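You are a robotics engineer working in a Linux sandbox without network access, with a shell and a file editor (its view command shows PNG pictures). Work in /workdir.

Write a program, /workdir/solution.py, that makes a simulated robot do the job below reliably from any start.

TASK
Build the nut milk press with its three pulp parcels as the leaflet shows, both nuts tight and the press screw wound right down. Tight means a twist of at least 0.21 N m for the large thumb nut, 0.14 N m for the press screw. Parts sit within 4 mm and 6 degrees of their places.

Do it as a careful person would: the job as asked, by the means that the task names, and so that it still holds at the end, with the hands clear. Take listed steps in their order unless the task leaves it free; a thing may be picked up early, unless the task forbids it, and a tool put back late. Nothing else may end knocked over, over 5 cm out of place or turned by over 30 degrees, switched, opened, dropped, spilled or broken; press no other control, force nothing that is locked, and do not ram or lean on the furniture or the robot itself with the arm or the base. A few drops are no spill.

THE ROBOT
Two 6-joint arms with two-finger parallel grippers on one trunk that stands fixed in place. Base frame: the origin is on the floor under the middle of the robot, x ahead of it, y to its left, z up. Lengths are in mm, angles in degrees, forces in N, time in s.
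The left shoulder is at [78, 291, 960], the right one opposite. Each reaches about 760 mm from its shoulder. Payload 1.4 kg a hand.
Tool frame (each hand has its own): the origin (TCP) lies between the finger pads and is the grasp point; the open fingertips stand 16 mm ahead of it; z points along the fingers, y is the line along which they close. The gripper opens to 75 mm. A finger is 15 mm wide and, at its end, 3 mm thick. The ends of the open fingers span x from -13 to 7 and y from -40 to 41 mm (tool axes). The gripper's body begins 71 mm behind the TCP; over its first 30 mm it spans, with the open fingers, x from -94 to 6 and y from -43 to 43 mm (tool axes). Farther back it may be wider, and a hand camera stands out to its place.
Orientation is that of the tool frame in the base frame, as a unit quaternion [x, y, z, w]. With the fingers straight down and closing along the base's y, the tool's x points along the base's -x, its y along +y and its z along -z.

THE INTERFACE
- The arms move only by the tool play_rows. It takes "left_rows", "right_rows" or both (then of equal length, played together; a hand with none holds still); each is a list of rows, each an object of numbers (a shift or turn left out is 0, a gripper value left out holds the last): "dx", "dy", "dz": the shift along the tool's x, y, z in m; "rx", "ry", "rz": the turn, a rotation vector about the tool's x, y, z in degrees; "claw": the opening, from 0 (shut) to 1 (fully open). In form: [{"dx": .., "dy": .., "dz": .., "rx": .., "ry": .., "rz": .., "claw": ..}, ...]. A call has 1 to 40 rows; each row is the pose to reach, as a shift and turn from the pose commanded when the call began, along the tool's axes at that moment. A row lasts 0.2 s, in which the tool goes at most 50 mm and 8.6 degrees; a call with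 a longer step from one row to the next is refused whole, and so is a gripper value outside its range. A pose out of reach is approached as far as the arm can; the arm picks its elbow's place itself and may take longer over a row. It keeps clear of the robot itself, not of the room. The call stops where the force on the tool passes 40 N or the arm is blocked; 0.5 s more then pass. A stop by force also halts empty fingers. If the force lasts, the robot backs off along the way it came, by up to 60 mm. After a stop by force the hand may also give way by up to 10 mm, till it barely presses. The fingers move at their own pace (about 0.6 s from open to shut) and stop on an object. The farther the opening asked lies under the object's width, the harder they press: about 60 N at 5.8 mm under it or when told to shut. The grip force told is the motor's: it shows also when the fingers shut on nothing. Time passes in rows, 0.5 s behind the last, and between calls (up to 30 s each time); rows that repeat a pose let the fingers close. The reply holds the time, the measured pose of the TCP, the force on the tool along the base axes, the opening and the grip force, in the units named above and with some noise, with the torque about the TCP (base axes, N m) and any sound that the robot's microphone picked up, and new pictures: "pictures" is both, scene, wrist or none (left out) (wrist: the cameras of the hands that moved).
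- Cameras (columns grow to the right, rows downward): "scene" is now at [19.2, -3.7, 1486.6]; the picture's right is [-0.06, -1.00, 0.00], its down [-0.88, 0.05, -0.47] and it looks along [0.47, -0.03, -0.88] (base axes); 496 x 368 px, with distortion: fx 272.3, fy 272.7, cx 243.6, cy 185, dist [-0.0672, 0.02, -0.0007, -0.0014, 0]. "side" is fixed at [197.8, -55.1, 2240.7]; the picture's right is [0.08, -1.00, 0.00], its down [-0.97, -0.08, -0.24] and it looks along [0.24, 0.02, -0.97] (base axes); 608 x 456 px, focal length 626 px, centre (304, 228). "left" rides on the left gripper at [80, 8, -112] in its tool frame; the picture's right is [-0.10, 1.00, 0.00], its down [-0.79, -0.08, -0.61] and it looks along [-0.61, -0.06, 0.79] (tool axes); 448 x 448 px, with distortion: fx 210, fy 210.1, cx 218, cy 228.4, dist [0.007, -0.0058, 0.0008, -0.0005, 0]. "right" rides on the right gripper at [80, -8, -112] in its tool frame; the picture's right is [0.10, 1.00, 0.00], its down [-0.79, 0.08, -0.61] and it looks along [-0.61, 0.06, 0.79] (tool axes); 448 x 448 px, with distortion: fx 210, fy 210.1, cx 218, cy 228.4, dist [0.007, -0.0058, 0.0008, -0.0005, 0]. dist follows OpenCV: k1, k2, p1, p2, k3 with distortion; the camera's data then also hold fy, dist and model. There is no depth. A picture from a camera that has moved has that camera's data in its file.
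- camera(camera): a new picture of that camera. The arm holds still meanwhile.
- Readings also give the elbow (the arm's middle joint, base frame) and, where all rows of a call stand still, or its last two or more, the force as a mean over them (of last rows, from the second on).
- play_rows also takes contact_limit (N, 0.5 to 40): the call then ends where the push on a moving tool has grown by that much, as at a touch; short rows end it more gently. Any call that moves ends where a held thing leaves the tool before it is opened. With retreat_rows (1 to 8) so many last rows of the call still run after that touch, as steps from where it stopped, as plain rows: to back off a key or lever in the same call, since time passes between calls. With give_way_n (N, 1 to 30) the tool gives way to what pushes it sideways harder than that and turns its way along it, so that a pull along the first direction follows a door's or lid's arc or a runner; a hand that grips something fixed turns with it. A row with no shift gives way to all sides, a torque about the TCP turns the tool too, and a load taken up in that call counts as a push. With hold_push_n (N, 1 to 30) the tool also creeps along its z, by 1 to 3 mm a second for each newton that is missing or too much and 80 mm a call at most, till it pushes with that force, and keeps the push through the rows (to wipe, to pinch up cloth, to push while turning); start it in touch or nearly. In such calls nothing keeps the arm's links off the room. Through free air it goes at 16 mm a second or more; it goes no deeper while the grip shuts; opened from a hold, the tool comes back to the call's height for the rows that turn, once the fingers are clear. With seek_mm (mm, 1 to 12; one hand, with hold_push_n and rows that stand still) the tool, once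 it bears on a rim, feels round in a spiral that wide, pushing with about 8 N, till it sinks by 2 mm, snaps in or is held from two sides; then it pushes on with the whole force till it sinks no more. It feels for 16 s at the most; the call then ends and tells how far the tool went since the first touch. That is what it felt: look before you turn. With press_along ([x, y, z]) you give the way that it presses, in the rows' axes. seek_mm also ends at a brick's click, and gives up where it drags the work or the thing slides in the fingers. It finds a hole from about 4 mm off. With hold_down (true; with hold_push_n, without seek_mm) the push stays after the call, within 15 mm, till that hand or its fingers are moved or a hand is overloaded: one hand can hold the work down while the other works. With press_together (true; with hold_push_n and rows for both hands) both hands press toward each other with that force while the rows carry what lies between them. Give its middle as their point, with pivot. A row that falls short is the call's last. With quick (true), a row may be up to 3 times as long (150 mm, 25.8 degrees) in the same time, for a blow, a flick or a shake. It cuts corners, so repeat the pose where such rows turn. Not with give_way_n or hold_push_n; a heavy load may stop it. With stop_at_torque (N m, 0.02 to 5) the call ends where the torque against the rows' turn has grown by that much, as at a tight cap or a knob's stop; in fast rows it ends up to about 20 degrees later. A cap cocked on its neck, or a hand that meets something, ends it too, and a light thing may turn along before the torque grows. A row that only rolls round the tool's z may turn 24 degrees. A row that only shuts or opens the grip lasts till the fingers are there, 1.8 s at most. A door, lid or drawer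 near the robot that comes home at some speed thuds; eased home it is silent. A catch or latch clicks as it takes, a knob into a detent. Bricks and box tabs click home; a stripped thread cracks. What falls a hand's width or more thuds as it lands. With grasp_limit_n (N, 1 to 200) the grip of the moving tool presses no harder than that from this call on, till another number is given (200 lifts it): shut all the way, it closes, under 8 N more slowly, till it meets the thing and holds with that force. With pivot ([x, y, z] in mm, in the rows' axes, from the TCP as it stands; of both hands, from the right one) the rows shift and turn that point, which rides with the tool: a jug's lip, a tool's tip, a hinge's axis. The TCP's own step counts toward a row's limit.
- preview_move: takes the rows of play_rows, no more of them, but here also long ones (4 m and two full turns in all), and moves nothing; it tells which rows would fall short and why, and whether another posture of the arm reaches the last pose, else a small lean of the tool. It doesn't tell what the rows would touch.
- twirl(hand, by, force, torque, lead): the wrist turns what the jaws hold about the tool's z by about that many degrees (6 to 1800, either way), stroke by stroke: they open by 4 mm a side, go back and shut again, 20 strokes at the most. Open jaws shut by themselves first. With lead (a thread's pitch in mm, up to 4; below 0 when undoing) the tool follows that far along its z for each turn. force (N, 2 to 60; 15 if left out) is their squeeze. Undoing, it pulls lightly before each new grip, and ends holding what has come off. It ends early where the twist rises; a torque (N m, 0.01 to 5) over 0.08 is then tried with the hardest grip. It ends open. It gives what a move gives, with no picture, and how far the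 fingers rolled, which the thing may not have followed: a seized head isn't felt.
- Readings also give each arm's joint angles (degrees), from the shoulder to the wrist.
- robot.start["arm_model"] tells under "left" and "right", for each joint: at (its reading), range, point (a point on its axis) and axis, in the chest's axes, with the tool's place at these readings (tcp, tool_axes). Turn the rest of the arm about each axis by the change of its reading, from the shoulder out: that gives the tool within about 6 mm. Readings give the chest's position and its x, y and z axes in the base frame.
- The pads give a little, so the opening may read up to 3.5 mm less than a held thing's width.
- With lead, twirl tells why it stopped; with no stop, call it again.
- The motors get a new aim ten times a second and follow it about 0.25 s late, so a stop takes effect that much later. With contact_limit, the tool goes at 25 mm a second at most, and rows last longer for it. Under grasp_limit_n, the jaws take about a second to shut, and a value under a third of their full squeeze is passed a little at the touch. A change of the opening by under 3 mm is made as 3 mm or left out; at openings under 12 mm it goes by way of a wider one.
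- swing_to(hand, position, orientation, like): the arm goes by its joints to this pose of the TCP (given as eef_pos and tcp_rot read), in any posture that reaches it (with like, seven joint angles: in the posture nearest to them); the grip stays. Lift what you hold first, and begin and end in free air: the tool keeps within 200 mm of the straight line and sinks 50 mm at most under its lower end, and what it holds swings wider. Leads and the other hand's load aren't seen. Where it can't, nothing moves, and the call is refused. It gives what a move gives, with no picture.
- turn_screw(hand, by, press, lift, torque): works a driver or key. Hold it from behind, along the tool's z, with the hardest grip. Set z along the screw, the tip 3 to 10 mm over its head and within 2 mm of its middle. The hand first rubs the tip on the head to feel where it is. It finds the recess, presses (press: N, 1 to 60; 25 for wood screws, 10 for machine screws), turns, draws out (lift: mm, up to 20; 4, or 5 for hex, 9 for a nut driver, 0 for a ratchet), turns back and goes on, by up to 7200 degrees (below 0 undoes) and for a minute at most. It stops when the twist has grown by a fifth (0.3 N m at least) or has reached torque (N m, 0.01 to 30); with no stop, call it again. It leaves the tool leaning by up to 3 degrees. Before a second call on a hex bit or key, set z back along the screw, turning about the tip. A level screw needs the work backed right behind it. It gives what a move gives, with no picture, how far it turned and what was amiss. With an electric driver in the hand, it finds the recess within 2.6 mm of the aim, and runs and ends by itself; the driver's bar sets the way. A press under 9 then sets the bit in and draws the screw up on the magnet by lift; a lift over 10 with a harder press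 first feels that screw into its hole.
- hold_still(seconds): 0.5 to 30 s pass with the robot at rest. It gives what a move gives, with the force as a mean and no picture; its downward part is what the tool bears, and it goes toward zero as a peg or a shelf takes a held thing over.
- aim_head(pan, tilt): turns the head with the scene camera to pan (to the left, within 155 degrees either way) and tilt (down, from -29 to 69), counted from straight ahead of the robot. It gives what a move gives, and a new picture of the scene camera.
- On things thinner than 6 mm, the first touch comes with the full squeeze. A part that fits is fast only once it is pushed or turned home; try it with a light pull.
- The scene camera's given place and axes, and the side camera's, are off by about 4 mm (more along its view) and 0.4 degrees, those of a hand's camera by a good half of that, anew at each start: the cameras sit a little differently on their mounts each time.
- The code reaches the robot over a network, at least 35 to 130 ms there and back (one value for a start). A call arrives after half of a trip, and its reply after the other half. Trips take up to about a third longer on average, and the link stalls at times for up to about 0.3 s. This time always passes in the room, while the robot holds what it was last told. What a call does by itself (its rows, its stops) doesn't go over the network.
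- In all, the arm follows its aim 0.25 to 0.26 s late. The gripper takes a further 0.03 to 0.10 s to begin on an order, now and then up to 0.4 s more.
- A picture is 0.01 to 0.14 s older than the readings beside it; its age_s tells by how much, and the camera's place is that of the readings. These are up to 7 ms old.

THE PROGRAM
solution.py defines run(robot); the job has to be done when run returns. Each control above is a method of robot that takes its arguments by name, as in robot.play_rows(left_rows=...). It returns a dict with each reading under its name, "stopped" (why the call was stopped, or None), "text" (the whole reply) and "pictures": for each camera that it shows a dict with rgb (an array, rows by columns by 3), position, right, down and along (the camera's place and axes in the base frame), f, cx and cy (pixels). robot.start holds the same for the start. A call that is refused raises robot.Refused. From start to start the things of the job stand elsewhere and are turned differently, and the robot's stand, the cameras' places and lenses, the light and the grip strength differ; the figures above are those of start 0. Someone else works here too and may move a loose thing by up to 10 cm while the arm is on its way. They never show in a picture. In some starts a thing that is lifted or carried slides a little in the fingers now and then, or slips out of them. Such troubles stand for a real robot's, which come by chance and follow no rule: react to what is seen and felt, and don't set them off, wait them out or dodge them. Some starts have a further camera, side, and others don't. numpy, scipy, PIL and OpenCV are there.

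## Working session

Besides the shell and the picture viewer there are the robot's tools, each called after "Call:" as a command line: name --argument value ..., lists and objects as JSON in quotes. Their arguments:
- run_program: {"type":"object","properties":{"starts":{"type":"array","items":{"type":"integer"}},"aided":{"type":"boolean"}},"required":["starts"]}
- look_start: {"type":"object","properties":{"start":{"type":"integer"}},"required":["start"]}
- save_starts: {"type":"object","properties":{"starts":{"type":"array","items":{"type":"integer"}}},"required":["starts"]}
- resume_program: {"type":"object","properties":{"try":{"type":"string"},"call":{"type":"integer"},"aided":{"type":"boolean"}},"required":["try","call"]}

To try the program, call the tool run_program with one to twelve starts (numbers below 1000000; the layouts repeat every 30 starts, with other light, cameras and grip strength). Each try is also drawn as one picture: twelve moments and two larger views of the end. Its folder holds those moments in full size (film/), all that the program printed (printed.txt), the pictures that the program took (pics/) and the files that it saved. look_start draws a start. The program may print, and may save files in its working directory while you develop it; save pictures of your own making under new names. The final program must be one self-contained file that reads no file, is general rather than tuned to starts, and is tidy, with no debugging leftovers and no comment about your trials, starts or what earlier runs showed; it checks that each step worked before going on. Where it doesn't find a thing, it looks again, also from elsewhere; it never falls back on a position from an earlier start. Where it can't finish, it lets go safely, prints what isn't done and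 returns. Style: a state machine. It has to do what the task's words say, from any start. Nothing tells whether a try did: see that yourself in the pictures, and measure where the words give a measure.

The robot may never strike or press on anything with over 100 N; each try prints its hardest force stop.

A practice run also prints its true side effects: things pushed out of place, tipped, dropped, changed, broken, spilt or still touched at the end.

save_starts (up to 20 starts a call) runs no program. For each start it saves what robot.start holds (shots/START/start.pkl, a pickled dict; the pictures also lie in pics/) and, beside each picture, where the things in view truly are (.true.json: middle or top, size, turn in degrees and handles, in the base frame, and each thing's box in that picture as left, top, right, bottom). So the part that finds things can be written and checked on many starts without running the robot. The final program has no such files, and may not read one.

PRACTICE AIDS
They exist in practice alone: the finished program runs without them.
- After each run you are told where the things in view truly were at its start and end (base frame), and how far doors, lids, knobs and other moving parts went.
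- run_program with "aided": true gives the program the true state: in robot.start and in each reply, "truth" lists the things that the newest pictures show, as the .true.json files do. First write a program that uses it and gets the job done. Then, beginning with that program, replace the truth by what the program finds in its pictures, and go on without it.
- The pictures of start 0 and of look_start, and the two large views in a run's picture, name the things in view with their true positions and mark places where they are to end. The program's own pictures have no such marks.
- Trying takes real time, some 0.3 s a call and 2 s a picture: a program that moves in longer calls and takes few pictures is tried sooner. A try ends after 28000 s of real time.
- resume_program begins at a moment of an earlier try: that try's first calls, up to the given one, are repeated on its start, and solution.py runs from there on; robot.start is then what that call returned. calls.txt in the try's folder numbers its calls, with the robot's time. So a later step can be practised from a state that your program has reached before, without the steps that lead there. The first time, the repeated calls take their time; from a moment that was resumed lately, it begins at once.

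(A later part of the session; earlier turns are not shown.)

```bash
cd /workdir; cat src/e_world.py; sed -n 150,262p src/i_haul.py; cat src/i_litter.py
```

```text
# ------------------------------------------------------------------ what is known of the scene

LYING = np.array([1.0, 1.0, 0.02, 0.01, 0.01, 1.0])        # how a thing on the table may be off, per mm or degree
LOOSE = np.array([3.0, 3, 3, 4, 4, 3])                     # how one that lies anyhow may be off
LEAST_MERIT = {'collar': 0.3, 'sieve': 0.21}


class Thing:
    """A part. T is its pose in the room, or in the tool's frame while an arm holds it."""

    def __init__(self, kind, T, slots):
        self.kind, self.T, self.slots = kind, T, slots
        self.arm = None
        self.lost = False              # it is not where it was last seen
        self.fallen = False            # it may have come to lie in any way
        self.fitted = False            # it has its place on the press
        self.quality = None            # how well its edges matched in the newest picture; None if not in view

    @property
    def shape(self):
        return self.arm and SHAPES.get('held ' + self.kind) or SHAPES[self.kind]

    @property
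    def place(self):
        return self.arm.pose @ self.T if self.arm else self.T

    @property
    def askew(self):
        """It is loose, but doesn't stand level on the table."""
        off = max(tilt_of(self.T) / max(2, 360 / self.shape.size[0]), (self.T[2, 3] - TABLE) / 3.5)
        return not (self.arm or self.fitted) and off > (2 if self.kind == 'parcel' else 1)


class World:
    """One Kalman filter over the poses of all things and the errors of the arms, fed with edges in pictures."""
    POINTS_PER_THING = 40

    def __init__(self):
        self.things, self.table = [], None
        self.near_edge, self.wall, self.leaflet = None, 720.0, []
        self.cov = np.zeros((0, 0))

    def allot(self, sigmas):
        n = len(self.cov)
        self.cov = np.pad(self.cov, (0, len(sigmas)))
        slots = slice(n, n + len(sigmas))
        self.forget(slots, sigmas)
        return slots

    def forget(self, slots, sigmas):
        self.cov[slots] = self.cov[:, slots] = 0
        self.cov[slots, slots] = np.diag(np.square(sigmas))

    def add(self, kind, T, doubt):
        thing = Thing(kind, T, self.allot(np.ones(6)))
        self.things.append(thing)
        self.put(thing, T, LYING * doubt)
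        return thing

    def put(self, thing, T, sigmas, arm=None):
        thing.T, thing.arm, thing.lost = T, arm, False
        self.forget(thing.slots, np.multiply(sigmas, [1, 1, 1, 1, 1, 1 if thing.shape.period else 1e-3]))

    def doubt(self, things, sigmas, frame=None):
        """Allows for a shift and turn that these things have made together, in this frame or in that of the first."""
        spread = np.zeros((len(self.cov), 6))
        for thing in things:
            link = inv(thing.T) @ (things[0].T if frame is None else frame)
            for k in range(6):
                spread[thing.slots, k] = untwist(link @ twist(np.eye(6)[k] * 0.01) @ inv(link)) * 100 * sigmas[k]
        self.cov += spread @ spread.T

    def of_kind(self, kind):
        return [thing for thing in self.things if thing.kind == kind]

    @property
    def known(self):
        return [thing for thing in self.things if not thing.lost]

    def missing(self, kind):
        return LOOKS[kind].count - sum(thing.kind == kind for thing in self.known)

    @property
    def base(self):
        return self.of_kind('base')[0]

    @property
    def press(self):
        return [self.base] + [thing for thing in self.things if thing.fitted]

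    def leaflet_pieces(self):
        """The corners of the space in which the leaflet stands."""
        return [np.vstack([np.c_[outline, np.full(len(outline), TABLE + z)] for z in (0, 330)]) for outline in self.leaflet]

    def search(self, view, head=False, doubted=()):
        """Looks in a picture for the things that are lost or not yet found, and near their places for the doubted ones."""
        for thing in doubted:
            thing.lost = True
        if not any(map(self.missing, LOOKS)):
            return
        chart = Chart(view, self.table)
        if not chart.usable:
            return
        if self.table is None:
            self.table, self.leaflet = chart.table()
            top = Chart.GRID[self.table.ravel()]
            self.near_edge, self.wall = top[:, 0].min(), top[:, 1].max() + 4
        for oblong in (True, False):
            found = [fit for kind, look in LOOKS.items() if self.missing(kind) and bool(look.width) == oblong for fit in self.fits(chart, kind)]
            for merit, _, kind, T in sorted(found, key=lambda each: -each[0] * (1 + 0.7 * each[1])):
                lost = [thing for thing in self.of_kind(kind) if thing.lost and (thing not in doubted or gap(thing.T, T)[0] < 130)]
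                if merit > LEAST_MERIT.get(kind, 0.25) and (lost or len(self.of_kind(kind)) < LOOKS[kind].count) and self.vacant(kind, T):
                    self.found(kind, T, lost, 9 if head else 5)

    def fits(self, chart, kind):
        """Where a missing part may be: the merit, whether that is near a former place, the kind and the pose."""
        blockers = [(thing.shape, thing.place) for thing in self.known]
        taken = [piece for shape, T in blockers for piece in shape.pieces(T)]
        former = [thing.T for thing in self.of_kind(kind) if thing.lost and not thing.fitted]
        candidates = chart.candidates(kind, self.table, taken, former)
        if kind == 'cup' and not self.missing('sieve'):
            candidates += chart.cup_rims(self.table, taken)
        yaws = {'base': (0, 90, 180, 270), 'pan': (0, 180), 'screw': (0, 15, 30, 45)}.get(kind, (0,))
        sigmas, near = LYING * [5, 5, 0.5, 1, 1, 3] * (1.8 if kind == 'base' else 1), max(12, LOOKS[kind].length / 4)
        for (score, start), yaw in product(candidates, yaws):
            if score > 0.35:
                quality, _, T = settle([chart.view], SHAPES[kind], start @ flat(0, 0, 0, yaw), sigmas, blockers)
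                yield score * quality ** 2, any(gap(T, old)[0] < near for old in former), kind, T

    def trim_table(self):
        """The floor may look like the table: keeps to where the things show that there is table."""
        self.near_edge = max(self.near_edge, min(thing.shape.footprint(thing.T)[:, 0].min() for thing in self.things) - 28)
        self.table &= (Chart.GRID[:, 0] >= self.near_edge).reshape(Chart.CELLS)

    def best_fit(self, view, thing, starts, sigmas):
        """Fits a thing afresh from each of these poses; gives the quality, closeness and pose of the closest fit."""
        blockers = [(other.shape, other.place) for other in self.known if other is not thing]
        return max((settle([view], thing.shape, T, sigmas, blockers) for T in starts), key=lambda fit: fit[1])

    def found(self, kind, T, lost, slack):
        """Enters a find. One that is within slack of where a lost thing was only confirms that."""
        thing = min(lost, key=lambda thing: gap(thing.T, T)[0]) if lost else self.add(kind, T, 1)
        turn = wrap(yaw_of(T) - yaw_of(thing.T), thing.shape.period) if thing.shape.period else 0
        if not lost or gap(thing.T, T)[0] > slack or abs(turn) > slack * 0.7:
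            self.move(thing, flat(*T[:2, 3], TABLE, yaw_of(thing.T) + turn), slack * 0.45)
        thing.lost = thing.fitted = False

    def move(self, thing, T, doubt):
        """Sets a thing anew on the table; the base takes the fitted parts along."""
        group, motion = self.press if thing.kind == 'base' else [thing], T @ inv(thing.T)
        for each in group:
            self.put(each, motion @ each.T, LYING * 0.4)
        self.doubt(group, LYING * [doubt, doubt, 1, 1, 1, doubt / 2 * bool(thing.shape.period)])

    def vacant(self, kind, T):
        """Whether such a part can stand there. The screw's knob may jut out over other things."""
        outline, others = SHAPES[kind].footprint(T), [thing for thing in self.known if not (thing.arm or thing.fitted)]
        return all(cv2.intersectConvexConvex(outline, thing.shape.footprint(thing.T))[0]
                   < (0.45 if 'screw' in (kind, thing.kind) else 0.15) * cv2.contourArea(outline)
                   for thing in others if {kind, thing.kind} != {'screw', 'holder'})

    def correct(self, change, arm):
        for thing in self.things:
            thing.T = thing.T @ twist(change[thing.slots])
        for each in arm.both:
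            each.errors += change[each.slots]

    def edges(self, view, arm, things):
        places = {thing: view.T @ inv(arm.mount) @ thing.T if thing.arm is arm else thing.place for thing in self.known}
        blockers = [(thing.shape, T) for thing, T in places.items()]
        found = {}
        for thing in things:
            edges = Edges(view, thing.shape, places[thing], blockers)
            if len(edges) >= np.clip(thing.shape.size[0] / 6 * min(1, edges.scale), 8, 30) and thing.shape.size[0] * edges.scale > 9:
                found[thing] = edges
        return found

    def observe(self, view, arm, q):
        """Fits all things in a picture that the arm's camera took at the joint angles q."""
        for thing in self.things:
            thing.quality = None
            if not thing.arm:
                self.cov[thing.slots, thing.slots] += np.diag(np.square(LYING * [0.1, 0.1, 1, 1, 1, 0.04]))
        arm.age_errors(q)
        camera = np.zeros((6, len(self.cov)))
        camera[:, arm.slots] = arm.camera_derivatives(q)
        things = [thing for thing in self.known if thing.arm in (None, arm)]
        total = np.zeros(len(self.cov))

        def step(change):
            self.correct(change, arm)
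            total[:] += change
            view.T = arm.true_pose(q) @ arm.mount

        def rows(thing, edges):
            uv, by_camera, by_thing = edges.linearise(inv(arm.mount if thing.arm else view.T) @ thing.T)
            moves = (by_camera * (not thing.arm)) @ camera
            moves[:, thing.slots] = by_thing
            return uv, moves

        step(total * 0)
        seen = self.edges(view, arm, things)
        standing = [(edges, thing.T) for thing, edges in seen.items() if not thing.arm]
        if standing:
            spread = camera @ self.cov @ camera.T
            turn = locate(view, standing, spread + np.diag([1, 1, 1, 0.02, 0.02, 0.02]))
            if turn @ np.linalg.solve(spread, turn) > 25:
                arm.doubt()
            step(self.cov @ camera.T @ np.linalg.solve(camera @ self.cov @ camera.T, turn))
        for spread in (2.2, None, 2, 1.4, 1.1, 0.9, 0.8, 0.8):
            if spread in (2.2, None, 1.4):
                seen = self.edges(view, arm, things)
            if spread is None:
                for thing, edges in seen.items():
                    uv, moves = rows(thing, edges)
                    own, shift = self.cov[thing.slots, thing.slots], np.zeros(len(total))
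                    if thing.arm or not thing.fitted:
                        shift[thing.slots] = best_shift(view, uv, edges.normals, moves[:, thing.slots], own * 0.6)
                        step(shift)
                continue
            info, pull = np.zeros_like(self.cov), np.zeros(len(total))
            for thing, edges in seen.items():
                uv, moves = rows(thing, edges)
                offsets, trust = edges.match(uv, spread)
                thing.quality = trust.mean()
                noise = (0.55 / edges.scale) ** 2 + (0.3 * edges.scale) ** 2 + (0.4 * spread) ** 2
                share = min(1, self.POINTS_PER_THING * np.sqrt(thing.shape.size[0] / 100) / len(edges))
                weights = trust * share * np.clip((thing.quality - 0.45) / 0.17, 0, 1) / noise
                used = np.r_[arm.slots, thing.slots]
                info[np.ix_(used, used)] += moves[:, used].T @ (moves[:, used] * weights[:, None])
                pull += moves.T @ (weights * offsets)
            after = np.linalg.solve(np.eye(len(total)) + self.cov @ info, self.cov)
            step(after @ (pull + info @ total) - total)
        self.cov = (after + after.T) / 2
        return shift * min(1, longest / abs(shift))

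    def in_the_way(self, steps):
        return self.sweep.touched([T for _, T in steps])

    def clear_part(self, steps, tolerated):
        """The steps up to the first that meets a thing which isn't tolerated."""
        return steps and steps[:min([n for thing, n in self.in_the_way(steps).items() if thing not in tolerated], default=None)]


def first_leg(steps):
    """The poses up to the first change of post."""
    return [T for _, T in takewhile(lambda step: step[0] == steps[0][0], steps)]


def post_grip(arm, point, height, tilt, veer):
    return tool((point.real, point.imag, TABLE + height), bearing((point.real, point.imag) - arm.root[:2]) + veer, tilt)


def choose_post_grip(world, arm, post, poses):
    """The height, tilt and veer with which the arm can hold the post through the most of these poses of the base."""
    scenes = [(post_at(T, post), Obstacles(world, world.press, [(world.base.shape, T)])) for T in [world.base.T] + poses]
    found = []
    for height, tilt, veer in product((85, 95, 110, 125), range(45, 75, 5), (0, -25, 25, -40, 40)):
        postures = []
        for point, obstacles in scenes:
            q = arm.solve(post_grip(arm, point, height, tilt, veer), 3)
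            if q is None or not obstacles.allow(arm, q, 44, EASY):
                break
            postures.append(q)
        if len(postures) > 1:
            cost = max(map(strain, postures)) + height / 4 + abs(tilt - 58) / 5 + abs(veer) / 2.5 - 20 * len(postures)
            found.append((cost, height, tilt, veer))
    if not found:
        raise Trouble('no grip on the post')
    return min(found)[1:]


def takeable(arms, obstacles, kind, T):
    return any(options(arm, obstacles, GRASPS[kind], turns(kind, T), HOVER, most=1) for arm in arms)


def hook_points(shape, outward):
    """Where shut fingers can draw a part in: the point, how far their tips reach past it, and a cost."""
    found = [((-outward * inner + (0, 0, high)), min(4, inner / 3), 4) for _, _, inner, _, _, high in shape.tubes if inner and high < 20]
    if not shape.period:
        return found + [(outward * shape.size[0] / 2 + (0, 0, shape.size[2]), 6, 0)]
    (_, length), (_, width), (_, top) = shape.boxes[0]
    for x in np.linspace(-1, 1, 7) * (length - 14):
        found += [(np.array([x, np.sign(outward[1]) * y, top]), past, cost)
                  for y, past, cost in ((width, 6, 0), (width, 3, 12), (width - 16, 0, 24), (0, 0, 30), (12 - width, 0, 40))]
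    return found


def choose_hook(arm, obstacles, point, past):
    """A pose in which the side of the shut fingers lies on this point, their tips past it."""
    for tilt in range(30, 63, 2):
        for roll in (-90, 90, -60, 60):
            T = tool(point, bearing(point - arm.root), tilt, roll)
            T = T @ flat(3, (2.8 + past / 3) * np.sign(T[2, 1]), past - 14)
            q = arm.solve(T, 1)
            if q is not None and arm.solve(raised(T, 30)) is not None and obstacles.allow(arm, q, 0):
                return T


def choose_drag(world, arms, thing):
    """How to draw a far part nearer: the arm, its pose, the shift, the part's poses on the way, and what they meet."""
    obstacles, sweep, found = Obstacles(world, [thing]), Sweep(world, thing, 6), []
    for arm in arms:
        outward = inv(thing.T)[:3, :3] @ rot('z', bearing(thing.T[:3, 3] - arm.root))[:, 0]
        for pin, past, price in hook_points(thing.shape, outward):
            point = apply(thing.T, pin)
            hook = choose_hook(arm, obstacles, point, past)
            for veer in (0, -20, 20, -40, 40) if hook is not None else ():
                for far in (50, 85, 120):
                    shift = rot('z', bearing(arm.root - point) + veer)[:, 0] * far
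                    poses = [thing.T] + dragged(thing.T, complex(*pin[:2]), complex(*shift[:2]), 0, 0.3 * np.hypot(*thing.shape.size[:2]))
                    blocking, end = sweep.touched(poses), arm.solve(shifted(hook, shift))
                    if end is not None and obstacles.allow(arm, end, 0):
                        cost = price + (180 - tilt_of(hook)) / 4 + abs(veer) / 8 - far / 30 + 14 * len(blocking) + strain(arm.solve(hook)) / 4
                        found.append((cost, arm, hook, shift, poses, list(blocking)))
    found = sorted(found, key=lambda each: each[0])[:30]
    return min(found, key=lambda each: each[0] - 10 * takeable(arms, obstacles, thing.kind, each[4][-1]))[1:] if found else None


def choose_move(world, arms, thing, wanted, kept=()):
    """The arm, grasp, start and free spot for moving a part to where the left arm has one of the wanted grasps."""
    kind, obstacles, found = thing.kind, Obstacles(world, [thing]), []
    places, room, spare = Floor(world, [thing], kept).spots(kind)
    for arm in [thing.arm] if thing.arm else arms:
        picks = as_held(thing) if thing.arm else options(arm, obstacles, GRASPS[kind], turns(kind, thing.T), HOVER)
        reach = [np.linalg.norm(places[:, :2, 3] - each.root[:2], axis=1) for each in (arms[0], arm)]
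        price = (np.linalg.norm(places[:, :2, 3] - thing.place[:2, 3], axis=1) / 40
                 + (spare / 1.5 if kept and thing.shape.size[0] > 200 else np.maximum(0, 36 - room))
                 + np.maximum(0, reach[0] - 430) / 8 + np.maximum(0, 250 - reach[0]) / 4 + np.maximum(0, reach[1] - 480) / 12)
        for each, r in zip((arms[0], arm), reach) if thing.shape.period else ():
            price += np.maximum(0, r - 430) * np.abs(((places[:, :2, 3] - each.root[:2]) * places[:, :2, 1]).sum(1)) / r / 5
        tried, feasible = [], 0
        for i in np.argsort(price) if picks else ():
            if any(np.all(np.less(gap(places[i], T), (28, 20))) for T in tried):
                continue
            tried.append(places[i])
            ends = turns(kind, places[i])
            puts = options(arm, obstacles, picks, ends, HOVER, most=2)
            if puts:
                later = options(arms[0], obstacles, wanted, ends, HOVER, most=1)
                grasp = min(puts, key=lambda grasp: puts[grasp][0] + picks[grasp][0])
                cost = price[i] + (puts[grasp][0] + picks[grasp][0]) / 3 + sum(wanted[each][0] + later[each][0] for each in later) / 2
                found.append((cost + 60 * (not later), arm, grasp, picks[grasp][1], puts[grasp][1]))
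                feasible += bool(later or not wanted)
            if feasible >= 10 or len(tried) >= 250:
                break
    return min(found, key=lambda each: each[0]) if found else None


# ------------------------------------------------------------------ parts that have fallen

# The angles from upright, other than none, at which a round part comes to rest.
RESTS = {'nut': (38, 90, 180), 'screw': (65, 170, 180), 'cup': (86, 180), 'sieve': (80, 180), 'collar': (90,), 'block': (90,)}
LEANS = [rot('x', across) @ rot('y', along) for across in (0, 8, -8, 16, -16, 26, -26) for along in (0, 4, -4, 8, -8, 14, -14, 22, -22)]


def lowered(obstacles, kind, R, point, eye):
    """The pose, turned by R, in which a part that is seen at this point bears on what lies under it."""
    shape, middle = SHAPES[kind], R @ (0, 0, LOOKS[kind].height)
    body = shape.body @ R.T - middle
    heights = TABLE - body[:, 2].min() - shape.skin + np.r_[0:40:2, 40:220:6]
    places = eye + np.outer((heights - eye[2]) / (point - eye)[2], point - eye)
    points = places[:, None] + body
    room = (points[..., 2] - obstacles.heights(points.reshape(-1, 3), 0).reshape(len(places), -1)).min(1)
    return pose(R, places[np.argmax(room > -shape.skin - 1)] - middle)


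def resting_poses(obstacles, kind, T, eye):
    """The poses in which a part may have come to rest that is seen as if it stood at T."""
    point, poses = apply(T, np.array([0, 0, LOOKS[kind].height])), []
    for yaw in {'pan': (0, 180), 'screw': (0, 30)}.get(kind, (0,)):
        R = T[:3, :3] @ rot('z', yaw)
        leaning = [lowered(obstacles, kind, R @ lean, point, eye) for lean in LEANS[:1 if kind == 'screw' else None]]
        leaning.sort(key=lambda U: apply(U, SHAPES[kind].corners.mean(0))[2])
        poses += leaning[:4] + [pose(R, T[:3, 3])]
    return poses + [lowered(obstacles, kind, rot('z', yaw) @ rot('y', angle) @ rot('z', 30), point, eye)
                    for angle in RESTS.get(kind, ()) for yaw in range(0, 360 if angle < 180 else 60, 30)]


def support(obstacles, shape, T):
    """How likely it is that a part stays at T: it neither hangs in the air nor is sunk in the table."""
    body = apply(T, shape.body)
    off = max(TABLE - shape.skin - body[:, 2].min(), (body[:, 2] - obstacles.heights(body, 3)).min(), 1.5) - 1.5
    return np.exp(-(off / 6) ** 2)


def find_fallen(world, views, thing, spot):
    """Fits a lost part in all ways in which it may lie near this spot; gives merits and poses. Lying level counts for more."""
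    kind, shape, obstacles, found = thing.kind, thing.shape, Obstacles(world), []
    blockers = [(other.shape, other.place) for other in world.known]
    near = (np.linalg.norm(Chart.GRID - spot[:2], axis=1) < 170).reshape(Chart.CELLS)
    for view, other in zip(views, views[::-1]):
        chart, eye = Chart(view, world.table), view.T[:3, 3]
        guesses = chart.strangers(kind, spot[2] - TABLE, near, world)[:3] if chart.usable else []
        guesses += [(score, flat(*T[:3, 3], yaw_of(thing.T))) for score, T in guesses[:1] if LOOKS[kind].width]
        for score, T in guesses + [(0.3, flat(*spot, yaw_of(thing.T)))]:
            fits = [settle([view, other], shape, start, (8, 8, 3, 3, 3, 5) if LOOKS[kind].width else (3, 3, 3, 6, 4, 3), blockers)
                    for start in resting_poses(obstacles, kind, T, eye)]
            merit, T = max(((closeness * support(obstacles, shape, T), T) for _, closeness, T in fits), key=lambda fit: fit[0])
            _, closeness, U = settle([view, other], shape, levelled(T, flat(0, 0, TABLE)), LYING * 3, blockers)
            found += [(np.sqrt(score) * merit ** 2, T), (np.sqrt(score) * (1.12 * closeness * world.vacant(kind, U)) ** 2, U)]
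    return found


def sideways_grasps(thing, level):
    """The grasps whose jaws close across an overturned round part; the frame level lies along it."""
    depth = min(7, level[2, 3] - apply(thing.T, thing.shape.corners)[:, 2].min() - 0.5)
    hold = Hold(0, 0, (0, 180), PARTS[thing.kind].holds[0].width, -depth, depth)
    grasps = [Grasp(hold, direction, tilt) for tilt in TILTS for direction in hold.directions]
    for grasp in grasps:
        grasp.T = inv(thing.T) @ level @ grasp.T
    return grasps


def choose_righting(world, arms, thing):
    """A move that stands an overturned round part up, or turns it toward that, or else lays it across the arm where there is room."""
    T, hold, obstacles = thing.place, PARTS[thing.kind].holds[0], Obstacles(world, [thing])
    lean, level = tilt_of(T), flat(*apply(T, np.array([0, 0, (hold.low + hold.high) / 2])), bearing(T[:2, 2]))
    picks = ({thing.arm: as_held(thing)} if thing.arm else
             {arm: options(arm, obstacles, sideways_grasps(thing, level), turns(thing.kind, T) if lean > 165 else [T], HOVER) for arm in arms})
    places, room, _ = Floor(world, [thing]).spots(thing.kind)
    standing = (0, 4) if thing.kind == 'screw' else (0, 15, 28)
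    for angle in [angle for angle in (*standing, 97, 106) if angle < lean - 20] + [lean]:
        rest = pose(rot('y', angle - lean), 0) @ inv(level) @ T
        rest = raised(rest, -apply(rest, thing.shape.corners)[:, 2].min())
        for arm, grasps in picks.items():
            price = np.abs(np.linalg.norm(places[:, :2, 3] - arm.root[:2], axis=1) - 350) / 2 - np.minimum(room, 130)
            price += np.maximum(0, 350 - places[:, 0, 3]) + 100 * (angle == lean) * (np.linalg.norm(places[:, :2, 3] - T[:2, 3], axis=1) < 50)
            for place in places[np.argsort(price)[:160:4]]:
                ends = [about(arm, place, side * roll) @ rest for side in (-1, 1) for roll in (range(0, 181, 30) if angle in standing else (90, 75, 105))]
                for grasp, (cost, end) in options(arm, obstacles, grasps, ends, HOVER, most=1).items():
                    return cost, arm, grasp, grasps[grasp][1], end
```

```bash
cd /workdir; ls; ls dev; cat dev/mk.py; ls -d */035_start177 035_start177 2>/dev/null; cat dev/harness.py 2>/dev/null | head -120
```

```text
__pycache__
dev
pics
runs
shots
solution.py
src
start0
w
ba.py
cal.py
drops.py
ed.py
fallbench.py
far.py
final.py
fing.py
firsts.py
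flipsim.py
harness.py
held.py
heldbench.py
lab.py
lint.py
load.py
mk.py
mk.sh
plot.py
seekbench.py
selfdata.py
servo0.py
sim.py
sims.sh
sitbench.py
sits.py
t_back.py
t_back2.py
t_col.py
t_collect.py
t_det.py
t_ekf.py
t_fric.py
t_lim.py
t_parcel.py
t_phys.py
t_self.py
t_strip.py
t_survey.py
t_walk.py
t_wind.py
t_x.py
tables.py
tr.sh
x.py
x_drop.py
x_drop2.py
x_jump.py
"""python dev/mk.py [RUN POINT] [extra.py]"""
import sys,glob,pickle,base64,py_compile
args=sys.argv[1:]; extra=[a for a in args if a.endswith('.py')]; args=[a for a in args if a not in extra]
s=''.join(open(f).read() for f in sorted(glob.glob('/workdir/src/*.py'))+['/workdir/dev/harness.py']+extra)
if args:
    d=glob.glob(f'/workdir/runs/{args[0]}*')[0]; calls,state,data=pickle.load(open(d+'/log.pkl','rb'))['points'][int(args[1])]
    s+=f'\nRESUME = {(calls,args[2] if len(args)>2 else state,base64.b64encode(data).decode())!r}\n'; print('resume',d.split('/')[-1],'call',calls,state)
open('/workdir/solution.py','w').write(s); py_compile.compile('/workdir/solution.py',doraise=True)
runs/035_start177


# ---- development harness
import sys, pickle, time, traceback, io, zlib, base64
np.set_printoptions(precision=1, suppress=True, linewidth=220)
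class Logged:
    def __init__(s, robot, calls=0):
        s._r = robot; s.log = [('start', {}, robot.start)]; s.start = robot.start; s.Refused = robot.Refused; s.calls = calls; s.clock = 0
    def __getattr__(s, name):
        f = getattr(s._r, name)
        def call(**kw):
            s.calls += 1
            rep = f(**kw); s.clock = rep.get('clock', s.clock)
            odd = {k: v for k, v in rep.items() if k not in s.start and k not in ('text', 'pictures', 'stopped') and 'mean' not in k and 'allow a' not in k and k != 'taken'}
            if odd and OUT is not sys.stdout: print('     ~', s.calls, str(odd)[:260], file=OUT)
            s.log.append((name, kw, dict(rep, pictures={c: dict(p, rgb=cv2.imencode('.png', p['rgb'])[1]) for c, p in (rep.get('pictures') or {}).items()}), s.calls)); return rep
        return call
class Saver(pickle.Pickler):
    def persistent_id(s, o):
        if isinstance(o, Logged) or (isinstance(o, type) and o.__name__ == "R"): return ('robot',)
        if isinstance(o, Shape): return ('shape', [k for k, v in SHAPES.items() if v is o][0])
        if isinstance(o, Grasp): return next((('grasp', k, g.hold.x, g.hold.y, g.T.round(1).tolist()) for k, v in GRASPS.items() for g in v if g is o), None)
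        if isinstance(o, type) and globals().get(o.__name__) is o: return ('class', o.__name__)
class Loader(pickle.Unpickler):
    def persistent_load(s, p):
        if p[0] == 'robot': return s.robot
        if p[0] == 'shape': return SHAPES[p[1]]
        if p[0] == 'class': return globals()[p[1]]
        return min(GRASPS[p[1]], key=lambda g: np.abs((g.T - p[4]) * [30, 30, 30, 1]).sum())
def dump(job):
    f = io.BytesIO(); replies = [a.reply for a in job.arms]
    for a in job.arms: a.reply = {k: v for k, v in a.reply.items() if k != 'pictures'}
    Saver(f).dump(job); return zlib.compress(f.getvalue())
def undump(data, robot):
    l = Loader(io.BytesIO(zlib.decompress(data))); l.robot = robot; return l.load()
POINTS, LOOKED, ROBOT, OUT = [], [], None, sys.stdout
def note(*words):
    print(f'<{ROBOT.calls}>' if ROBOT else '', *words, flush=True)
    if OUT is not sys.stdout: print(*words, file=OUT)
def trace(*words):
    if callable(words[0]):
        job = words[0].__self__
        if ROBOT: POINTS.append((job.robot.calls, words[0].__name__, dump(job)))
        words = (f'[{len(POINTS) - 1}] {words[0].__name__} step {job.done}' + (f' call {job.robot.calls} t {job.robot.clock:.0f} real {time.time() - T0:.0f}' if ROBOT else ''),)
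    print(*[f'{w:.2f}' if isinstance(w, (float, np.floating)) else w for w in words], flush=True, file=OUT)
T0 = time.time()
_take_in = Arm.take_in
def take_in(arm, view):
    _take_in(arm, view)
    if ROBOT: LOOKED.append((view.call, arm.name, view.q, view.opening, view.T, arm.mount, [(t.kind, t.place, t.quality, bool(t.arm), t.fitted) for t in arm.world.known]))
    return view
Arm.take_in = take_in
_view, _send, SENT = Arm.view, Arm.send, {}
def view_(arm):
    view = _view(arm); view.call = ROBOT.calls; return view
def send_(arm, aims, *a, **k):
    try: _send(arm, aims, *a, **k)
    finally: SENT[ROBOT.calls] = (arm.name, np.array(aims), arm.q, arm.pose, arm.held and arm.held.place, sys._getframe(1).f_code.co_name + '<' + sys._getframe(2).f_code.co_name)
Arm.view, Arm.send = view_, send_
RESUME = None
def main(job, state): job.run(state)
def run(robot):
    global ROBOT, T0, OUT
    OUT = open('trace.txt', 'w')
    T0 = time.time(); R = ROBOT = Logged(robot, RESUME[0] if RESUME else 0)
    try:
        if RESUME:
            job = undump(base64.b64decode(RESUME[2]), R); state = getattr(job, RESUME[1])
            for step, new in zip(job.steps, leaflet()): step.__dict__.update({k: v for k, v in new.__dict__.items() if k not in ('thing', 'heights', 'fits') or k not in step.__dict__})
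            job.__dict__.setdefault('errand', None)
            for arm in job.arms: arm.__dict__.setdefault('adrift', False); arm.__dict__.setdefault('shunned', [])
        else: job = Job(R); state = job.wake
        main(job, state)
    except Exception: traceback.print_exc(limit=-2)
    print('END', job.done); OUT.close()
    pickle.dump(dict(log=R.log, points=POINTS, looked=LOOKED, sent=SENT), open('log.pkl', 'wb'))
```

```bash
cd /workdir; ls runs/035_start177 runs/035_start174; cat runs/035_start177/printed.txt; sed -n 1005,1062p runs/035_start177/calls.txt | cut -c1-200
```

```text
runs/035_start174:
calls.txt
film
film.png
pics
printed.txt
solution.py

runs/035_start177:
calls.txt
film
film.png
pics
printed.txt
solution.py
Trouble: the left arm was stopped: stopped in row 8 (left hand): the arm was blocked (forearm on something outside); the commanded pose is now the measured one
Trouble: the left arm was stopped: stopped in row 6 (left hand): the held thing left the tool; the commanded pose is now the measured one
Step 1 done: cup
Step 2 done: sieve
Step 3 done: pan
Step 4 done: short rack
Step 5 done: parcel
Step 6 done: rack
Step 7 done: parcel
Step 8 done: rack
Trouble: the left arm was stopped: stopped in row 16 (left hand): the held thing left the tool; the commanded pose is now the measured one
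Trouble: no way for the right arm
Trouble: no way for the right arm
Trouble: no way for the right arm
Trouble: no way for the right arm
Trouble: no way for the right arm
Trouble: no way for the right arm
Trouble: no way for the right arm
Trouble: no way for the right arm
Trouble: no way for the right arm
Not done: parcel, board, block, bar, collar, collar, nut, nut, screw
1005 1505.7 s play_rows
1006 1506.5 s play_rows
1007 1508.3 s play_rows
1008 1509.2 s swing_to
1009 1515.8 s play_rows
1010 1516.9 s aim_head
1011 1527.0 s play_rows
1012 1527.8 s play_rows
1013 1528.6 s swing_to
1014 1536.1 s play_rows
1015 1536.2 s camera
1016 1538.5 s play_rows
1017 1542.7 s play_rows
1018 1543.5 s play_rows
1019 1545.4 s play_rows
1020 1546.2 s swing_to
1021 1552.7 s play_rows
1022 1553.8 s aim_head
1023 1564.2 s play_rows
1024 1565.0 s play_rows
1025 1565.8 s swing_to
1026 1573.0 s play_rows
1027 1573.1 s camera
1028 1575.5 s play_rows
1029 1579.7 s play_rows
1030 1580.5 s play_rows
1031 1582.3 s play_rows
1032 1583.1 s swing_to
1033 1589.7 s play_rows
1034 1590.8 s aim_head
1035 1600.7 s play_rows
1036 1601.5 s play_rows
1037 1602.3 s swing_to
1038 1609.5 s play_rows
1039 1609.6 s camera
1040 1612.0 s play_rows
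1041 1616.2 s play_rows
1042 1617.0 s play_rows
1043 1618.8 s play_rows
1044 1619.6 s swing_to
1045 1626.2 s play_rows
1046 1627.2 s aim_head
1047 1637.9 s play_rows
1048 1638.7 s play_rows
1049 1639.5 s swing_to
1050 1647.0 s play_rows
1051 1647.1 s camera
1052 1649.4 s play_rows
1053 1653.6 s play_rows
1054 1654.4 s play_rows
1055 1656.2 s play_rows
1056 1657.0 s swing_to
1057 1663.5 s play_rows
1058 1664.6 s aim_head
1059 1674.5 s play_rows
1060 1675.3 s play_rows
1061 1676.2 s swing_to
1062 1683.6 s play_rows
```

```bash
cd /workdir; sed -n 1,240p src/g_plan.py; cat w/pics.py
```

```text
# ------------------------------------------------------------------ keeping clear, and choosing grasps

class Hold:
    """A way to pinch a part: at (x, y), the jaws moving across the given directions, the tips down to low."""

    def __init__(self, x, y, directions, width, low, high, cost=0.0, final=True):
        self.x, self.y, self.directions, self.width, self.low, self.high = x, y, directions, width, low, high
        self.cost, self.final = cost, final        # final: good enough for setting it on the press


class Part:
    def __init__(self, weight, squeeze, holds):
        self.weight, self.squeeze, self.holds = weight, squeeze, holds


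def along(places, width, low, high):
    return [Hold(x, 0, [0], width, low, high, abs(x) / 2, abs(x) <= 40) for x in sorted({*places, *np.negative(places)})]


def around(width, low, high):
    return [Hold(0, 0, [0], width, low, high)]


PARTS = {
    'cup': Part(0.4, 20, around(55, 20, 36)),
    'sieve': Part(0.4, 20, around(57, 13, 24)),
    'pan': Part(1.5, 200, [Hold(0, -67, [90, 270], 20, 1, 11)]
                + [Hold(x, y, [90, 270], 2, 4, 17, 30, False) for x in (-69, 69) for y in (-30, 0, 30)]
                + [Hold(x, y, [0, 180], 2, 4, 17, 30, False) for x in (-40, 40) for y in (-47, 47)]),
    'short rack': Part(0.4, 200, along([0, 15, 22, 30, 50], 56, 2, 10)),
    'parcel': Part(0.6, 5, along([0, 10, 18, 25], 52, 2.5, 16)),
    'rack': Part(0.5, 200, along([0, 10, 20, 35, 60, 85], 56, 0.5, 8)),
    'board': Part(1.0, 200, along([0, 10, 20, 35, 60, 85], 56, 1, 11)),
    'block': Part(0.2, 30, around(36, 7, 16)),
    'bar': Part(1.5, 200, along([0, 20, 40, 70], 34, 2, 14)),
    'collar': Part(0.2, 30, around(22, 1, 8)),
    'nut': Part(0.5, 30, around(30, 5.5, 15)),
    'screw': Part(0.5, 30, around(45, 39, 53)),
}
TILTS = (0, 8, -8, 15, -15, 22, -22, 30, -30, 38, 45, 50, 55)


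class Grasp:
    """The tool's pose in a part's frame, leaning about the line along which the jaws close."""

    def __init__(self, hold, direction, tilt):
        self.hold, self.tilt = hold, tilt
        self.opening = min(72, hold.width + 22)
        self.cost = hold.cost + abs(tilt) / 3 + (tilt / 10) ** 2
        R = tool((0, 0, 0), direction, tilt)[:3, :3]
        pad = R @ (-1.5, 0, 16 - (hold.high - hold.low) / 2)
        lowest = min((R @ (x, 0, 16))[2] for x in FINGER[0, 1:3])
        self.T = pose(R, (hold.x - pad[0], hold.y - pad[1], hold.low - lowest))


def as_held(thing):
    """The ways in which a held part counts as taken: as it is seen to sit in the fingers, else as it was gripped."""
    grasp = copy(thing.arm.grasp)
    grasp.T = inv(thing.T)
    return {grasp: (0, None), thing.arm.grasp: (60, None)}


GRASPS = {kind: sorted((Grasp(hold, direction, tilt) for hold in part.holds for direction in hold.directions for tilt in TILTS),
                       key=lambda grasp: grasp.cost) for kind, part in PARTS.items()}


def turns(kind, T):
    """The poses that look the same as T."""
    return [T @ flat(0, 0, 0, yaw) for yaw in np.arange(0, 360, SHAPES[kind].period or 15)]


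def grid_in(box, step):
    axes = [np.linspace(low, high, int((high - low) / step) + 2) for low, high in box]
    points = np.array(np.meshgrid(*axes)).reshape(3, -1).T
    return points[((points == box[:, 0]) | (points == box[:, 1])).any(1)]


def finger_points():
    points = []
    for z in np.r_[16:-20:-3, -20:-68:-6]:
        x0, x1, thick = (np.interp(-z, -FINGER[:, 0], column) for column in FINGER[:, 1:].T)
        points += [(x, y, z) for x in np.linspace(x0, x1, int((x1 - x0) / 7) + 2) for y in np.linspace(0, thick, int(thick / 12) + 2)]
    return np.array(points)


# Room to keep beside and under the fingers, the hand and the axis of the arm.
TIGHT = (2, -1), (4, 3), (36, 34)
EASY = (2, -1), (12, 8), (36, 34)
NARROW = (4, 6), (4, 5), (36, 34)
ROOMY = (12, 14), (14, 14), (46, 46)


class Obstacles:
    """Height maps of the scene, widened by several margins."""
    CELL, CORNER, CELLS = 2.0, np.array([-300.0, -1000.0]), (700, 1050)
    FINGER = finger_points()
    CAMERA = grid_in(np.array([[-12, 12], [-12, 12], [-22, 2]], float), 11)
    PALM = np.vstack([grid_in(PALM[0], 10), grid_in(np.array([[-10, 70], [-8, 8], [-130, -118]], float), 10)])

    def __init__(self, world, without=(), extra=()):
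        self.wall = world.wall
        self.prisms = [(box_corners([(-300, 135), (-450, 450), (0,)])[:, :2], 895.0),
                       (box_corners([(-300, 1100), (self.wall, 1100), (0,)])[:, :2], 2000.0)]
        standing = [(thing.shape, raised(thing.T, -2 * thing.fitted)) for thing in world.known if not thing.arm and thing not in without]
        pieces = world.leaflet_pieces() + [piece for shape, T in standing + list(extra) for piece in shape.pieces(T)]
        self.prisms += [(corners[:, :2], corners[:, 2].max()) for corners in pieces]
        self.prisms.sort(key=lambda prism: prism[1])
        self.maps = {}

    def heights(self, points, margin):
        if margin not in self.maps:
            heights = self.maps[margin] = np.full(self.CELLS, TABLE, np.float32)
            for outline, top in self.prisms:
                hull = cv2.convexHull(np.round((outline - self.CORNER)[:, ::-1] / self.CELL * 16).astype(np.int32))
                cv2.fillConvexPoly(heights, hull, float(top), shift=4)
                cv2.polylines(heights, [hull], True, float(top), max(1, int(2 * margin / self.CELL)), shift=4)
        i = np.clip(np.round((points[:, :2] - self.CORNER) / self.CELL), 0, np.subtract(self.CELLS, 1)).astype(int)
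        return self.maps[margin][i[:, 0], i[:, 1]]

    def above(self, points, margin, clearance):
        return (points[:, 2] >= self.heights(points, margin) + clearance).all()

    def allow(self, arm, q, opening, margins=TIGHT, load=None, T=None):
        """Whether fingers, hand, forearm and load are clear at q."""
        T = arm.true_pose(q) if T is None else T
        half = self.FINGER + (0, opening / 2, 0)
        if not self.above(apply(T, np.vstack([half, half * (1, -1, 1)])), *margins[0]) or not arm.spares_body(T):
            return False
        if not self.above(apply(T, np.vstack([self.PALM, apply(arm.mount, self.CAMERA)])), *margins[1]):
            return False
        if load and not self.above(apply(T @ load.T, load.shape.surface), *margins[0]):
            return False
        _, points, axes = chain(arm.root, q)
        balls = [points[2] + (points[3] - points[2]) * share for share in np.linspace(0, 1, 8)]
        balls += [points[4], points[4] - 58 * axes[4], apply(T, np.array([-44, 0, -128.0]))]
        return points[3:, 1].max() < self.wall - 95 and self.above(np.array(balls), *margins[2])


def strain(q):
    """A cost that grows near the joints' limits."""
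    return np.sum(np.maximum(0, (5, 5, 20, 8, 12, 16) - room_of(q)) ** 2) / 20 + abs(q[5]) / 30 + abs(q[4]) / 10


def best_pose(arm, obstacles, grasp, places, rise, snug=False):
    """The cost and the best of these poses of a part at which the arm can hold it so and lift it straight up."""
    found = []
    for T in places:
        q = inverse(arm.root, T @ grasp.T)
        if within_limits(q, -3):
            penalty = 12 * sum(np.all(np.less(gap(raised(T @ grasp.T, rise), U), (40, 10))) for U in arm.shunned) ** 2
            found.append((strain(q) + penalty, penalty, T))
    opening, best = grasp.hold.width + 10 if snug else grasp.opening, None
    for _, penalty, T in sorted(found, key=lambda each: each[0]):
        q, high = (arm.solve(raised(T @ grasp.T, height), 1.5, rounds=1) for height in (0, rise))
        if q is not None and high is not None:
            cost = max(strain(q), strain(high) / 2) + penalty
            if obstacles.allow(arm, q, opening, EASY, T=T @ grasp.T):
                return cost, T
            if not best and obstacles.allow(arm, q, opening, T=T @ grasp.T):
                best = cost + 25, T
    return best


def route(arm, obstacles, goal, opening):
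    """Corners in joint space that lead to the goal: up from both ends, swung and drawn in as far as needed, and across."""
    tucked = inverse(arm.root, tool(arm.root + (290, 0, 85), 0, 12))

    def passable(a, b):
        n = int(np.max(np.abs(b - a) / (2, 2, 3, 5, 6, 8))) + 1
        return all(obstacles.allow(arm, a + (b - a) * i / n, opening, margins, arm.held) for i in range(n + 1))

    def exits(q):
        climb, found = [q], []
        while len(climb) < 13 and (top := arm.solve(raised(arm.true_pose(q), 20 * len(climb)), rounds=1)) is not None:
            climb.append(top)
        for n in sorted({*range(0, len(climb), 2), len(climb) - 1}):
            for swing in swings:
                path = climb[:n + 1] + [climb[n] + (swing, 0, 0, 0, 0, 0)]
                inner = last = climb[n]
                for share in (0, 0.3, 0.6, 1):
                    last, inner = inner, path[-1] + share * (tucked - path[-1]) * (0, 1, 1, 1, 1, 0)
                    if not passable(last, inner):
                        break
                    found.append((20 * n + 300 * share + 10 * abs(swing), path + [inner]))
        return found

    for margins, swings in ((ROOMY, [0]), (ROOMY, [-12, 0, 12]), (NARROW, [-12, 0, 12])):
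        if passable(arm.q, goal):
            return [arm.q, goal]
        outs, backs = exits(arm.q), exits(goal)
        for _, out, back in sorted(((a + b, out, back) for a, out in outs for b, back in backs), key=lambda pair: pair[0]):
            if passable(out[-1], back[-1]):
                return out + back[::-1]


def options(arm, obstacles, grasps, places, rise, snug=False, most=None):
    """The cheapest of these grasps with which the arm holds a part at one of the places, as {grasp: (cost, place)}."""
    found = {}
    if min(np.linalg.norm(T[:2, 3] - arm.root[:2]) for T in places) < 790:
        for grasp in grasps:
            best = best_pose(arm, obstacles, grasp, places, rise, snug)
            if best:
                found[grasp] = (grasp.cost + best[0], best[1])
                if len(found) == most:
                    break
    return dict(sorted(found.items(), key=lambda item: item[1][0]))


def covered(outlines):
    """The cells of the chart that lie within these convex outlines."""
    mask = np.zeros(Chart.CELLS, np.uint8)
    for outline in outlines:
        cv2.fillConvexPoly(mask, np.int32((outline - Chart.CORNER)[:, ::-1] / Chart.CELL * 16), 1, shift=4)
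    return mask > 0


def distances(free):
    return cv2.distanceTransform(np.uint8(free), cv2.DIST_L2, 5) * Chart.CELL


class Floor:
    """How far each spot of the table is from the nearest thing, kept outline or edge."""

    def __init__(self, world, without=(), kept=()):
        outlines = [thing.shape.footprint(thing.T) for thing in world.things if not thing.arm and thing not in without]
        self.room = distances(np.pad(world.table & ~covered(outlines + list(kept)), 1))[1:-1, 1:-1]

    def spots(self, kind):
        """Free places for a part, and the least and the mean room round each."""
        shape = SHAPES[kind]
        xy = np.mgrid[200:760:14, -420:860:14].reshape(2, -1).T
        xy = xy[self.room[Chart.cell(xy)] > shape.size[:2].min() / 2 + 14]
        places = np.array([flat(x, y, TABLE, yaw) for x, y in xy for yaw in range(0, int(shape.period) or 1, 15)]).reshape(-1, 4, 4)
        outline = shape.outline
        points = np.einsum('nij,kj->nki', places[:, :2, :2], np.c_[outline.real, outline.imag]) + places[:, None, :2, 3]
        room = self.room[Chart.cell(points.reshape(-1, 2))].reshape(len(places), len(outline))
        free = room.min(1) > 17
        return places[free], room[free].min(1), room[free].mean(1)
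import sys,glob,cv2,numpy as np
d='/workdir/runs/'+sys.argv[1]+'/pics/'; ims=[]
for n in sys.argv[2:]:
    im=cv2.imread(glob.glob(d+'%03d_*.png'%int(n))[0]); s=330/im.shape[0]; im=cv2.resize(im,None,fx=s,fy=s,interpolation=cv2.INTER_AREA); w=im.shape[1]; im=np.ascontiguousarray(im[:,(w-330)//2:(w-330)//2+330])
    cv2.putText(im,n,(4,16),0,.6,(0,255,255),2); ims.append(im)
while len(ims)%4: ims.append(ims[0]*0)
cv2.imwrite('/workdir/w/a.png',np.vstack([np.hstack(ims[i:i+4]) for i in range(0,len(ims),4)]))
```

```bash
cd /workdir; sed -n 1,150p src/i_haul.py; cat runs/035_start180/printed.txt; ls runs/035_start180/film; ls runs/035_start177/pics | tail -5; tail -2 runs/035_start177/calls.txt
```

```text
# ------------------------------------------------------------------ bringing the base and far parts within reach

# Here complex numbers stand for points on the table and for turns.
POSTS = np.array([-POST_X, POST_X]) + 1j * POST_Y
BASE_MIDDLE, BASE_GYRATION = 10j, 130.0


def planar(T):
    return complex(*T[:2, 3]), np.exp(1j * np.radians(yaw_of(T)))


def on_table(place, turn=1):
    return flat(place.real, place.imag, TABLE, np.angle(turn, deg=True))


def post_at(T, post):
    place, turn = planar(T)
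    return place + turn * POSTS[post]


def slide(place, turn, pin, step, middle=BASE_MIDDLE, gyration=BASE_GYRATION):
    """Where a thing gets to when its point pin is drawn by a short step."""
    lever = turn * (pin - middle)
    turned = turn * np.exp(1j * (np.conj(lever) * step).imag / (gyration ** 2 + np.abs(lever) ** 2))
    return place + step + (turn - turned) * pin, turned


def dragged(T, pin, shift, *drag):
    """The poses that a thing goes through while its point pin is drawn straight by shift."""
    n, state, poses = int(abs(shift) / 15) + 1, planar(T), []
    for _ in range(n):
        state = slide(*state, pin, shift / n, *drag)
        poses.append(on_table(*state))
    return poses


def cells(points):
    return tuple(index.T for index in Chart.cell(np.stack([points.real, points.imag], -1)))


class Sweep:
    """Tells, by one bit for each, which other things a sliding thing comes within a margin of."""

    def __init__(self, world, thing, margin):
        self.outline = thing.shape.outline
        self.things = [other for other in world.known if other is not thing and other not in world.press]
        self.bits, self.gaps = np.zeros(Chart.CELLS, np.int32), np.zeros(len(self.things))
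        place, turn = planar(thing.T)
        for i, other in enumerate(self.things):
            inside = covered([other.shape.footprint(other.T)])
            room = distances(~inside) - distances(inside)
            self.gaps[i] = room[cells(place + turn * self.outline)].min()
            self.bits |= (room < min(self.gaps[i] - 4, margin)) << i

    def cells(self, places, turns):
        return cells(places[:, None] + turns[:, None] * self.outline)

    def hits(self, cells):
        return np.bitwise_or.reduce(self.bits[cells], axis=1)

    def each(self, hits):
        return (hits[:, None] >> np.arange(len(self.things))) & 1

    def touched(self, poses):
        """The things that are met at these poses, each with the number of the first such pose."""
        hits = self.each(self.hits(self.cells(*np.array([planar(T) for T in poses]).T)))
        return dict(sorted(((thing, hit.argmax()) for thing, hit in zip(self.things, hits.T) if hit.any()), key=lambda item: item[1]))


class Site:
    """Plans how the left arm draws the base by its posts to where it can work on it."""
    POST, STEP = (a.ravel() for a in np.meshgrid([0, 1], np.r_[40 * 1j ** (np.arange(12) / 3), 18 * 1j ** (np.arange(6) / 1.5)]))

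    def __init__(self, world, arm):
        self.world, self.root = world, complex(*arm.root[:2])
        self.sweep, self.wide = Sweep(world, world.base, 12), Sweep(world, world.base, 26)
        self.blocked = ~world.table & (Chart.GRID[:, 0] > 500).reshape(Chart.CELLS)
        kinds = np.array([thing.kind for thing in self.sweep.things])
        self.holder, self.delicate = kinds == 'holder', (kinds == 'holder') | (kinds == 'screw')
        self.reach = max(r for r in range(300, 400, 2) if r == 300 or arm.solve(arm.station(r, 10, TABLE + STUD_Z + 25)) is not None)
        self.prices = np.array([7 if thing.kind == 'screw' else 0.5 + thing.shape.size[0] / 300
                                + max(0, abs(planar(thing.T)[0] - self.root) - 500) / 100 for thing in self.sweep.things])

    def last_cost(self, place, turn):
        """What speaks against leaving the base so: above all, the hand has to stand upright over both posts."""
        posts = np.array([place + turn * post - self.root for post in POSTS])
        skew = wrap(np.angle(turn / posts.mean(0), deg=True) - 90, 180)
        far, near = np.maximum(np.abs(posts).max(0) - self.reach + 14, 0), np.maximum(310 - np.abs(posts.mean(0)), 0)
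        overhang = self.world.near_edge - (place[:, None] + turn[:, None] * self.sweep.outline).real.min(1)
        return ((far / 12) ** 2 + (near / 15) ** 2 + (skew / 14) ** 4 + (np.angle(place - self.root, deg=True) / 25) ** 2
                + np.maximum(overhang - 20, 0) / 40 + (self.brink(place, turn) / 10) ** 2)

    def brink(self, place, turn):
        return np.maximum(self.world.near_edge + 65 - (place + turn * BASE_MIDDLE).real, 0)

    def advance(self, nodes, numbers):
        """The nodes that follow by one step."""
        old = np.repeat(nodes, len(self.POST))
        new, step = old.copy(), np.tile(self.STEP, len(nodes))
        new['post'], new['parent'] = np.tile(self.POST, len(nodes)), np.repeat(numbers, len(self.POST))
        new['place'], new['turn'] = place, turn = slide(old['place'], old['turn'], POSTS[new['post']], step)
        post, outline = place + turn * POSTS[new['post']], self.sweep.cells(place, turn)
        new['hits'] |= self.sweep.hits(outline)
        hit, reach = self.sweep.each(new['hits'] & ~old['hits']), np.abs(post - self.root)
        new['cost'] += (np.abs(step) / 150 + 0.03 + (new['post'] != old['post']) + 1.5 * np.abs(turn - old['turn']) + hit @ self.prices
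                        + 0.4 * self.wide.each(self.wide.hits(outline)) @ self.delicate + np.maximum(reach - 620, 0) / 40)
        return new[(hit @ self.holder == 0) & (reach > 325 + 3 * np.maximum(np.angle(post - self.root, deg=True) - 24, 0))
                   & (post.imag < self.world.wall - 130) & ~self.blocked[outline].any(1)
                   & (self.brink(place, turn) < np.maximum(20, self.brink(old['place'], old['turn'])))
                   & ((turn / planar(self.world.base.T)[1]).real > 0.3)]

    def plan(self, post=-1, toll=0.0):
        """A* over the base's poses; gives the steps, each as the post drawn and the pose reached. Setting out costs toll."""
        nodes = np.array([(*planar(self.world.base.T), post, 0, 0, -1)],
                         [('place', complex), ('turn', complex), ('post', int), ('hits', int), ('cost', float), ('parent', int)])
        waiting, seen = np.array([0]), np.full((80, 120, 64, 2), np.inf)
        best, best_cost = 0, self.last_cost(nodes['place'], nodes['turn'])[0] - toll
        while len(waiting):
            bound = nodes['cost'][waiting] + np.maximum(np.abs(nodes['place'][waiting] - self.root) - 330, 0) / 100
            if bound.min() + 0.3 > best_cost:
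                break
            now, waiting = waiting[bound < bound.min() + 0.3], waiting[bound >= bound.min() + 0.3]
            new = self.advance(nodes[now], now)
            new = new[np.argsort(new['cost'])]
            keys = np.ravel_multi_index(np.int32([new['place'].real / 16, new['place'].imag / 16 + 60, np.angle(new['turn']) * 10 + 32,
                                                  new['post']]), seen.shape, mode='clip')
            keys, first = np.unique(keys, return_index=True)
            better = new['cost'][first] < seen.flat[keys] - 0.3
            new = new[first[better]]
            seen.flat[keys[better]] = new['cost']
            total = new['cost'] + self.last_cost(new['place'], new['turn'])
            if len(new) and total.min() < best_cost:
                best, best_cost = len(nodes) + total.argmin(), total.min()
            nodes, waiting = np.concatenate([nodes, new]), np.r_[waiting, len(nodes) + np.arange(len(new))]
        if self.last_cost(nodes['place'][[best]], nodes['turn'][[best]]) > 20:
            raise Trouble('no way to bring the base within reach')
        steps = []
        while best:
            steps.insert(0, (nodes['post'][best], on_table(nodes['place'][best], nodes['turn'][best])))
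            best = nodes['parent'][best]
        return steps

    def next_shift(self, steps):
        """The first tug along these steps. Tugs go astray, so they are short near the screw and its holder."""
        post, longest = steps[0][0], np.clip(0.7 * self.sweep.gaps[self.delicate].min(initial=80), 20, 56)
        shifts = [post_at(T, post) - post_at(self.world.base.T, post) for T in first_leg(steps)]
        shift = ([shift for shift in shifts if abs(shift) < 56] or shifts[:1])[-1]
        return shift * min(1, longest / abs(shift))
Trouble: the left arm was stopped: stopped in row 10 (left hand): the arm was blocked; the commanded pose is now the measured one
Trouble: the left arm was stopped: stopped in row 10 (left hand): the arm was blocked; the commanded pose is now the measured one
Step 1 done: cup
Step 2 done: sieve
Step 3 done: pan
Trouble: the right arm was stopped: stopped in row 6 (right hand): the held thing left the tool; the commanded pose is now the measured one
Step 4 done: short rack
Step 5 done: parcel
Step 6 done: rack
Step 7 done: parcel
Step 8 done: rack
Trouble: the left arm was stopped: stopped in row 6 (left hand): the held thing left the tool; the commanded pose is now the measured one
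Step 9 done: parcel
Trouble: the left arm was stopped: stopped in row 6 (left hand): the held thing left the tool; the commanded pose is now the measured one
Trouble: the base is not where it was
Trouble: the left arm was stopped: stopped in row 6 (left hand): the held thing left the tool; the commanded pose is now the measured one
Step 10 done: board
Step 11 done: block
Step 12 done: bar
Step 13 done: collar
Step 14 done: collar
Step 15 done: nut
Step 16 done: nut
Step 17 done: screw
The press is built.
00_0s.png
01_80s.png
02_207s.png
03_370s.png
04_598s.png
05_872s.png
06_1192s.png
07_1536s.png
08_1795s.png
09_2105s.png
10_2592s.png
11_2895s.png
981_right.png
992_right.json
992_right.png
996_right.json
996_right.png
1326 2467.9 s play_rows
1327 2468.9 s play_rows
```

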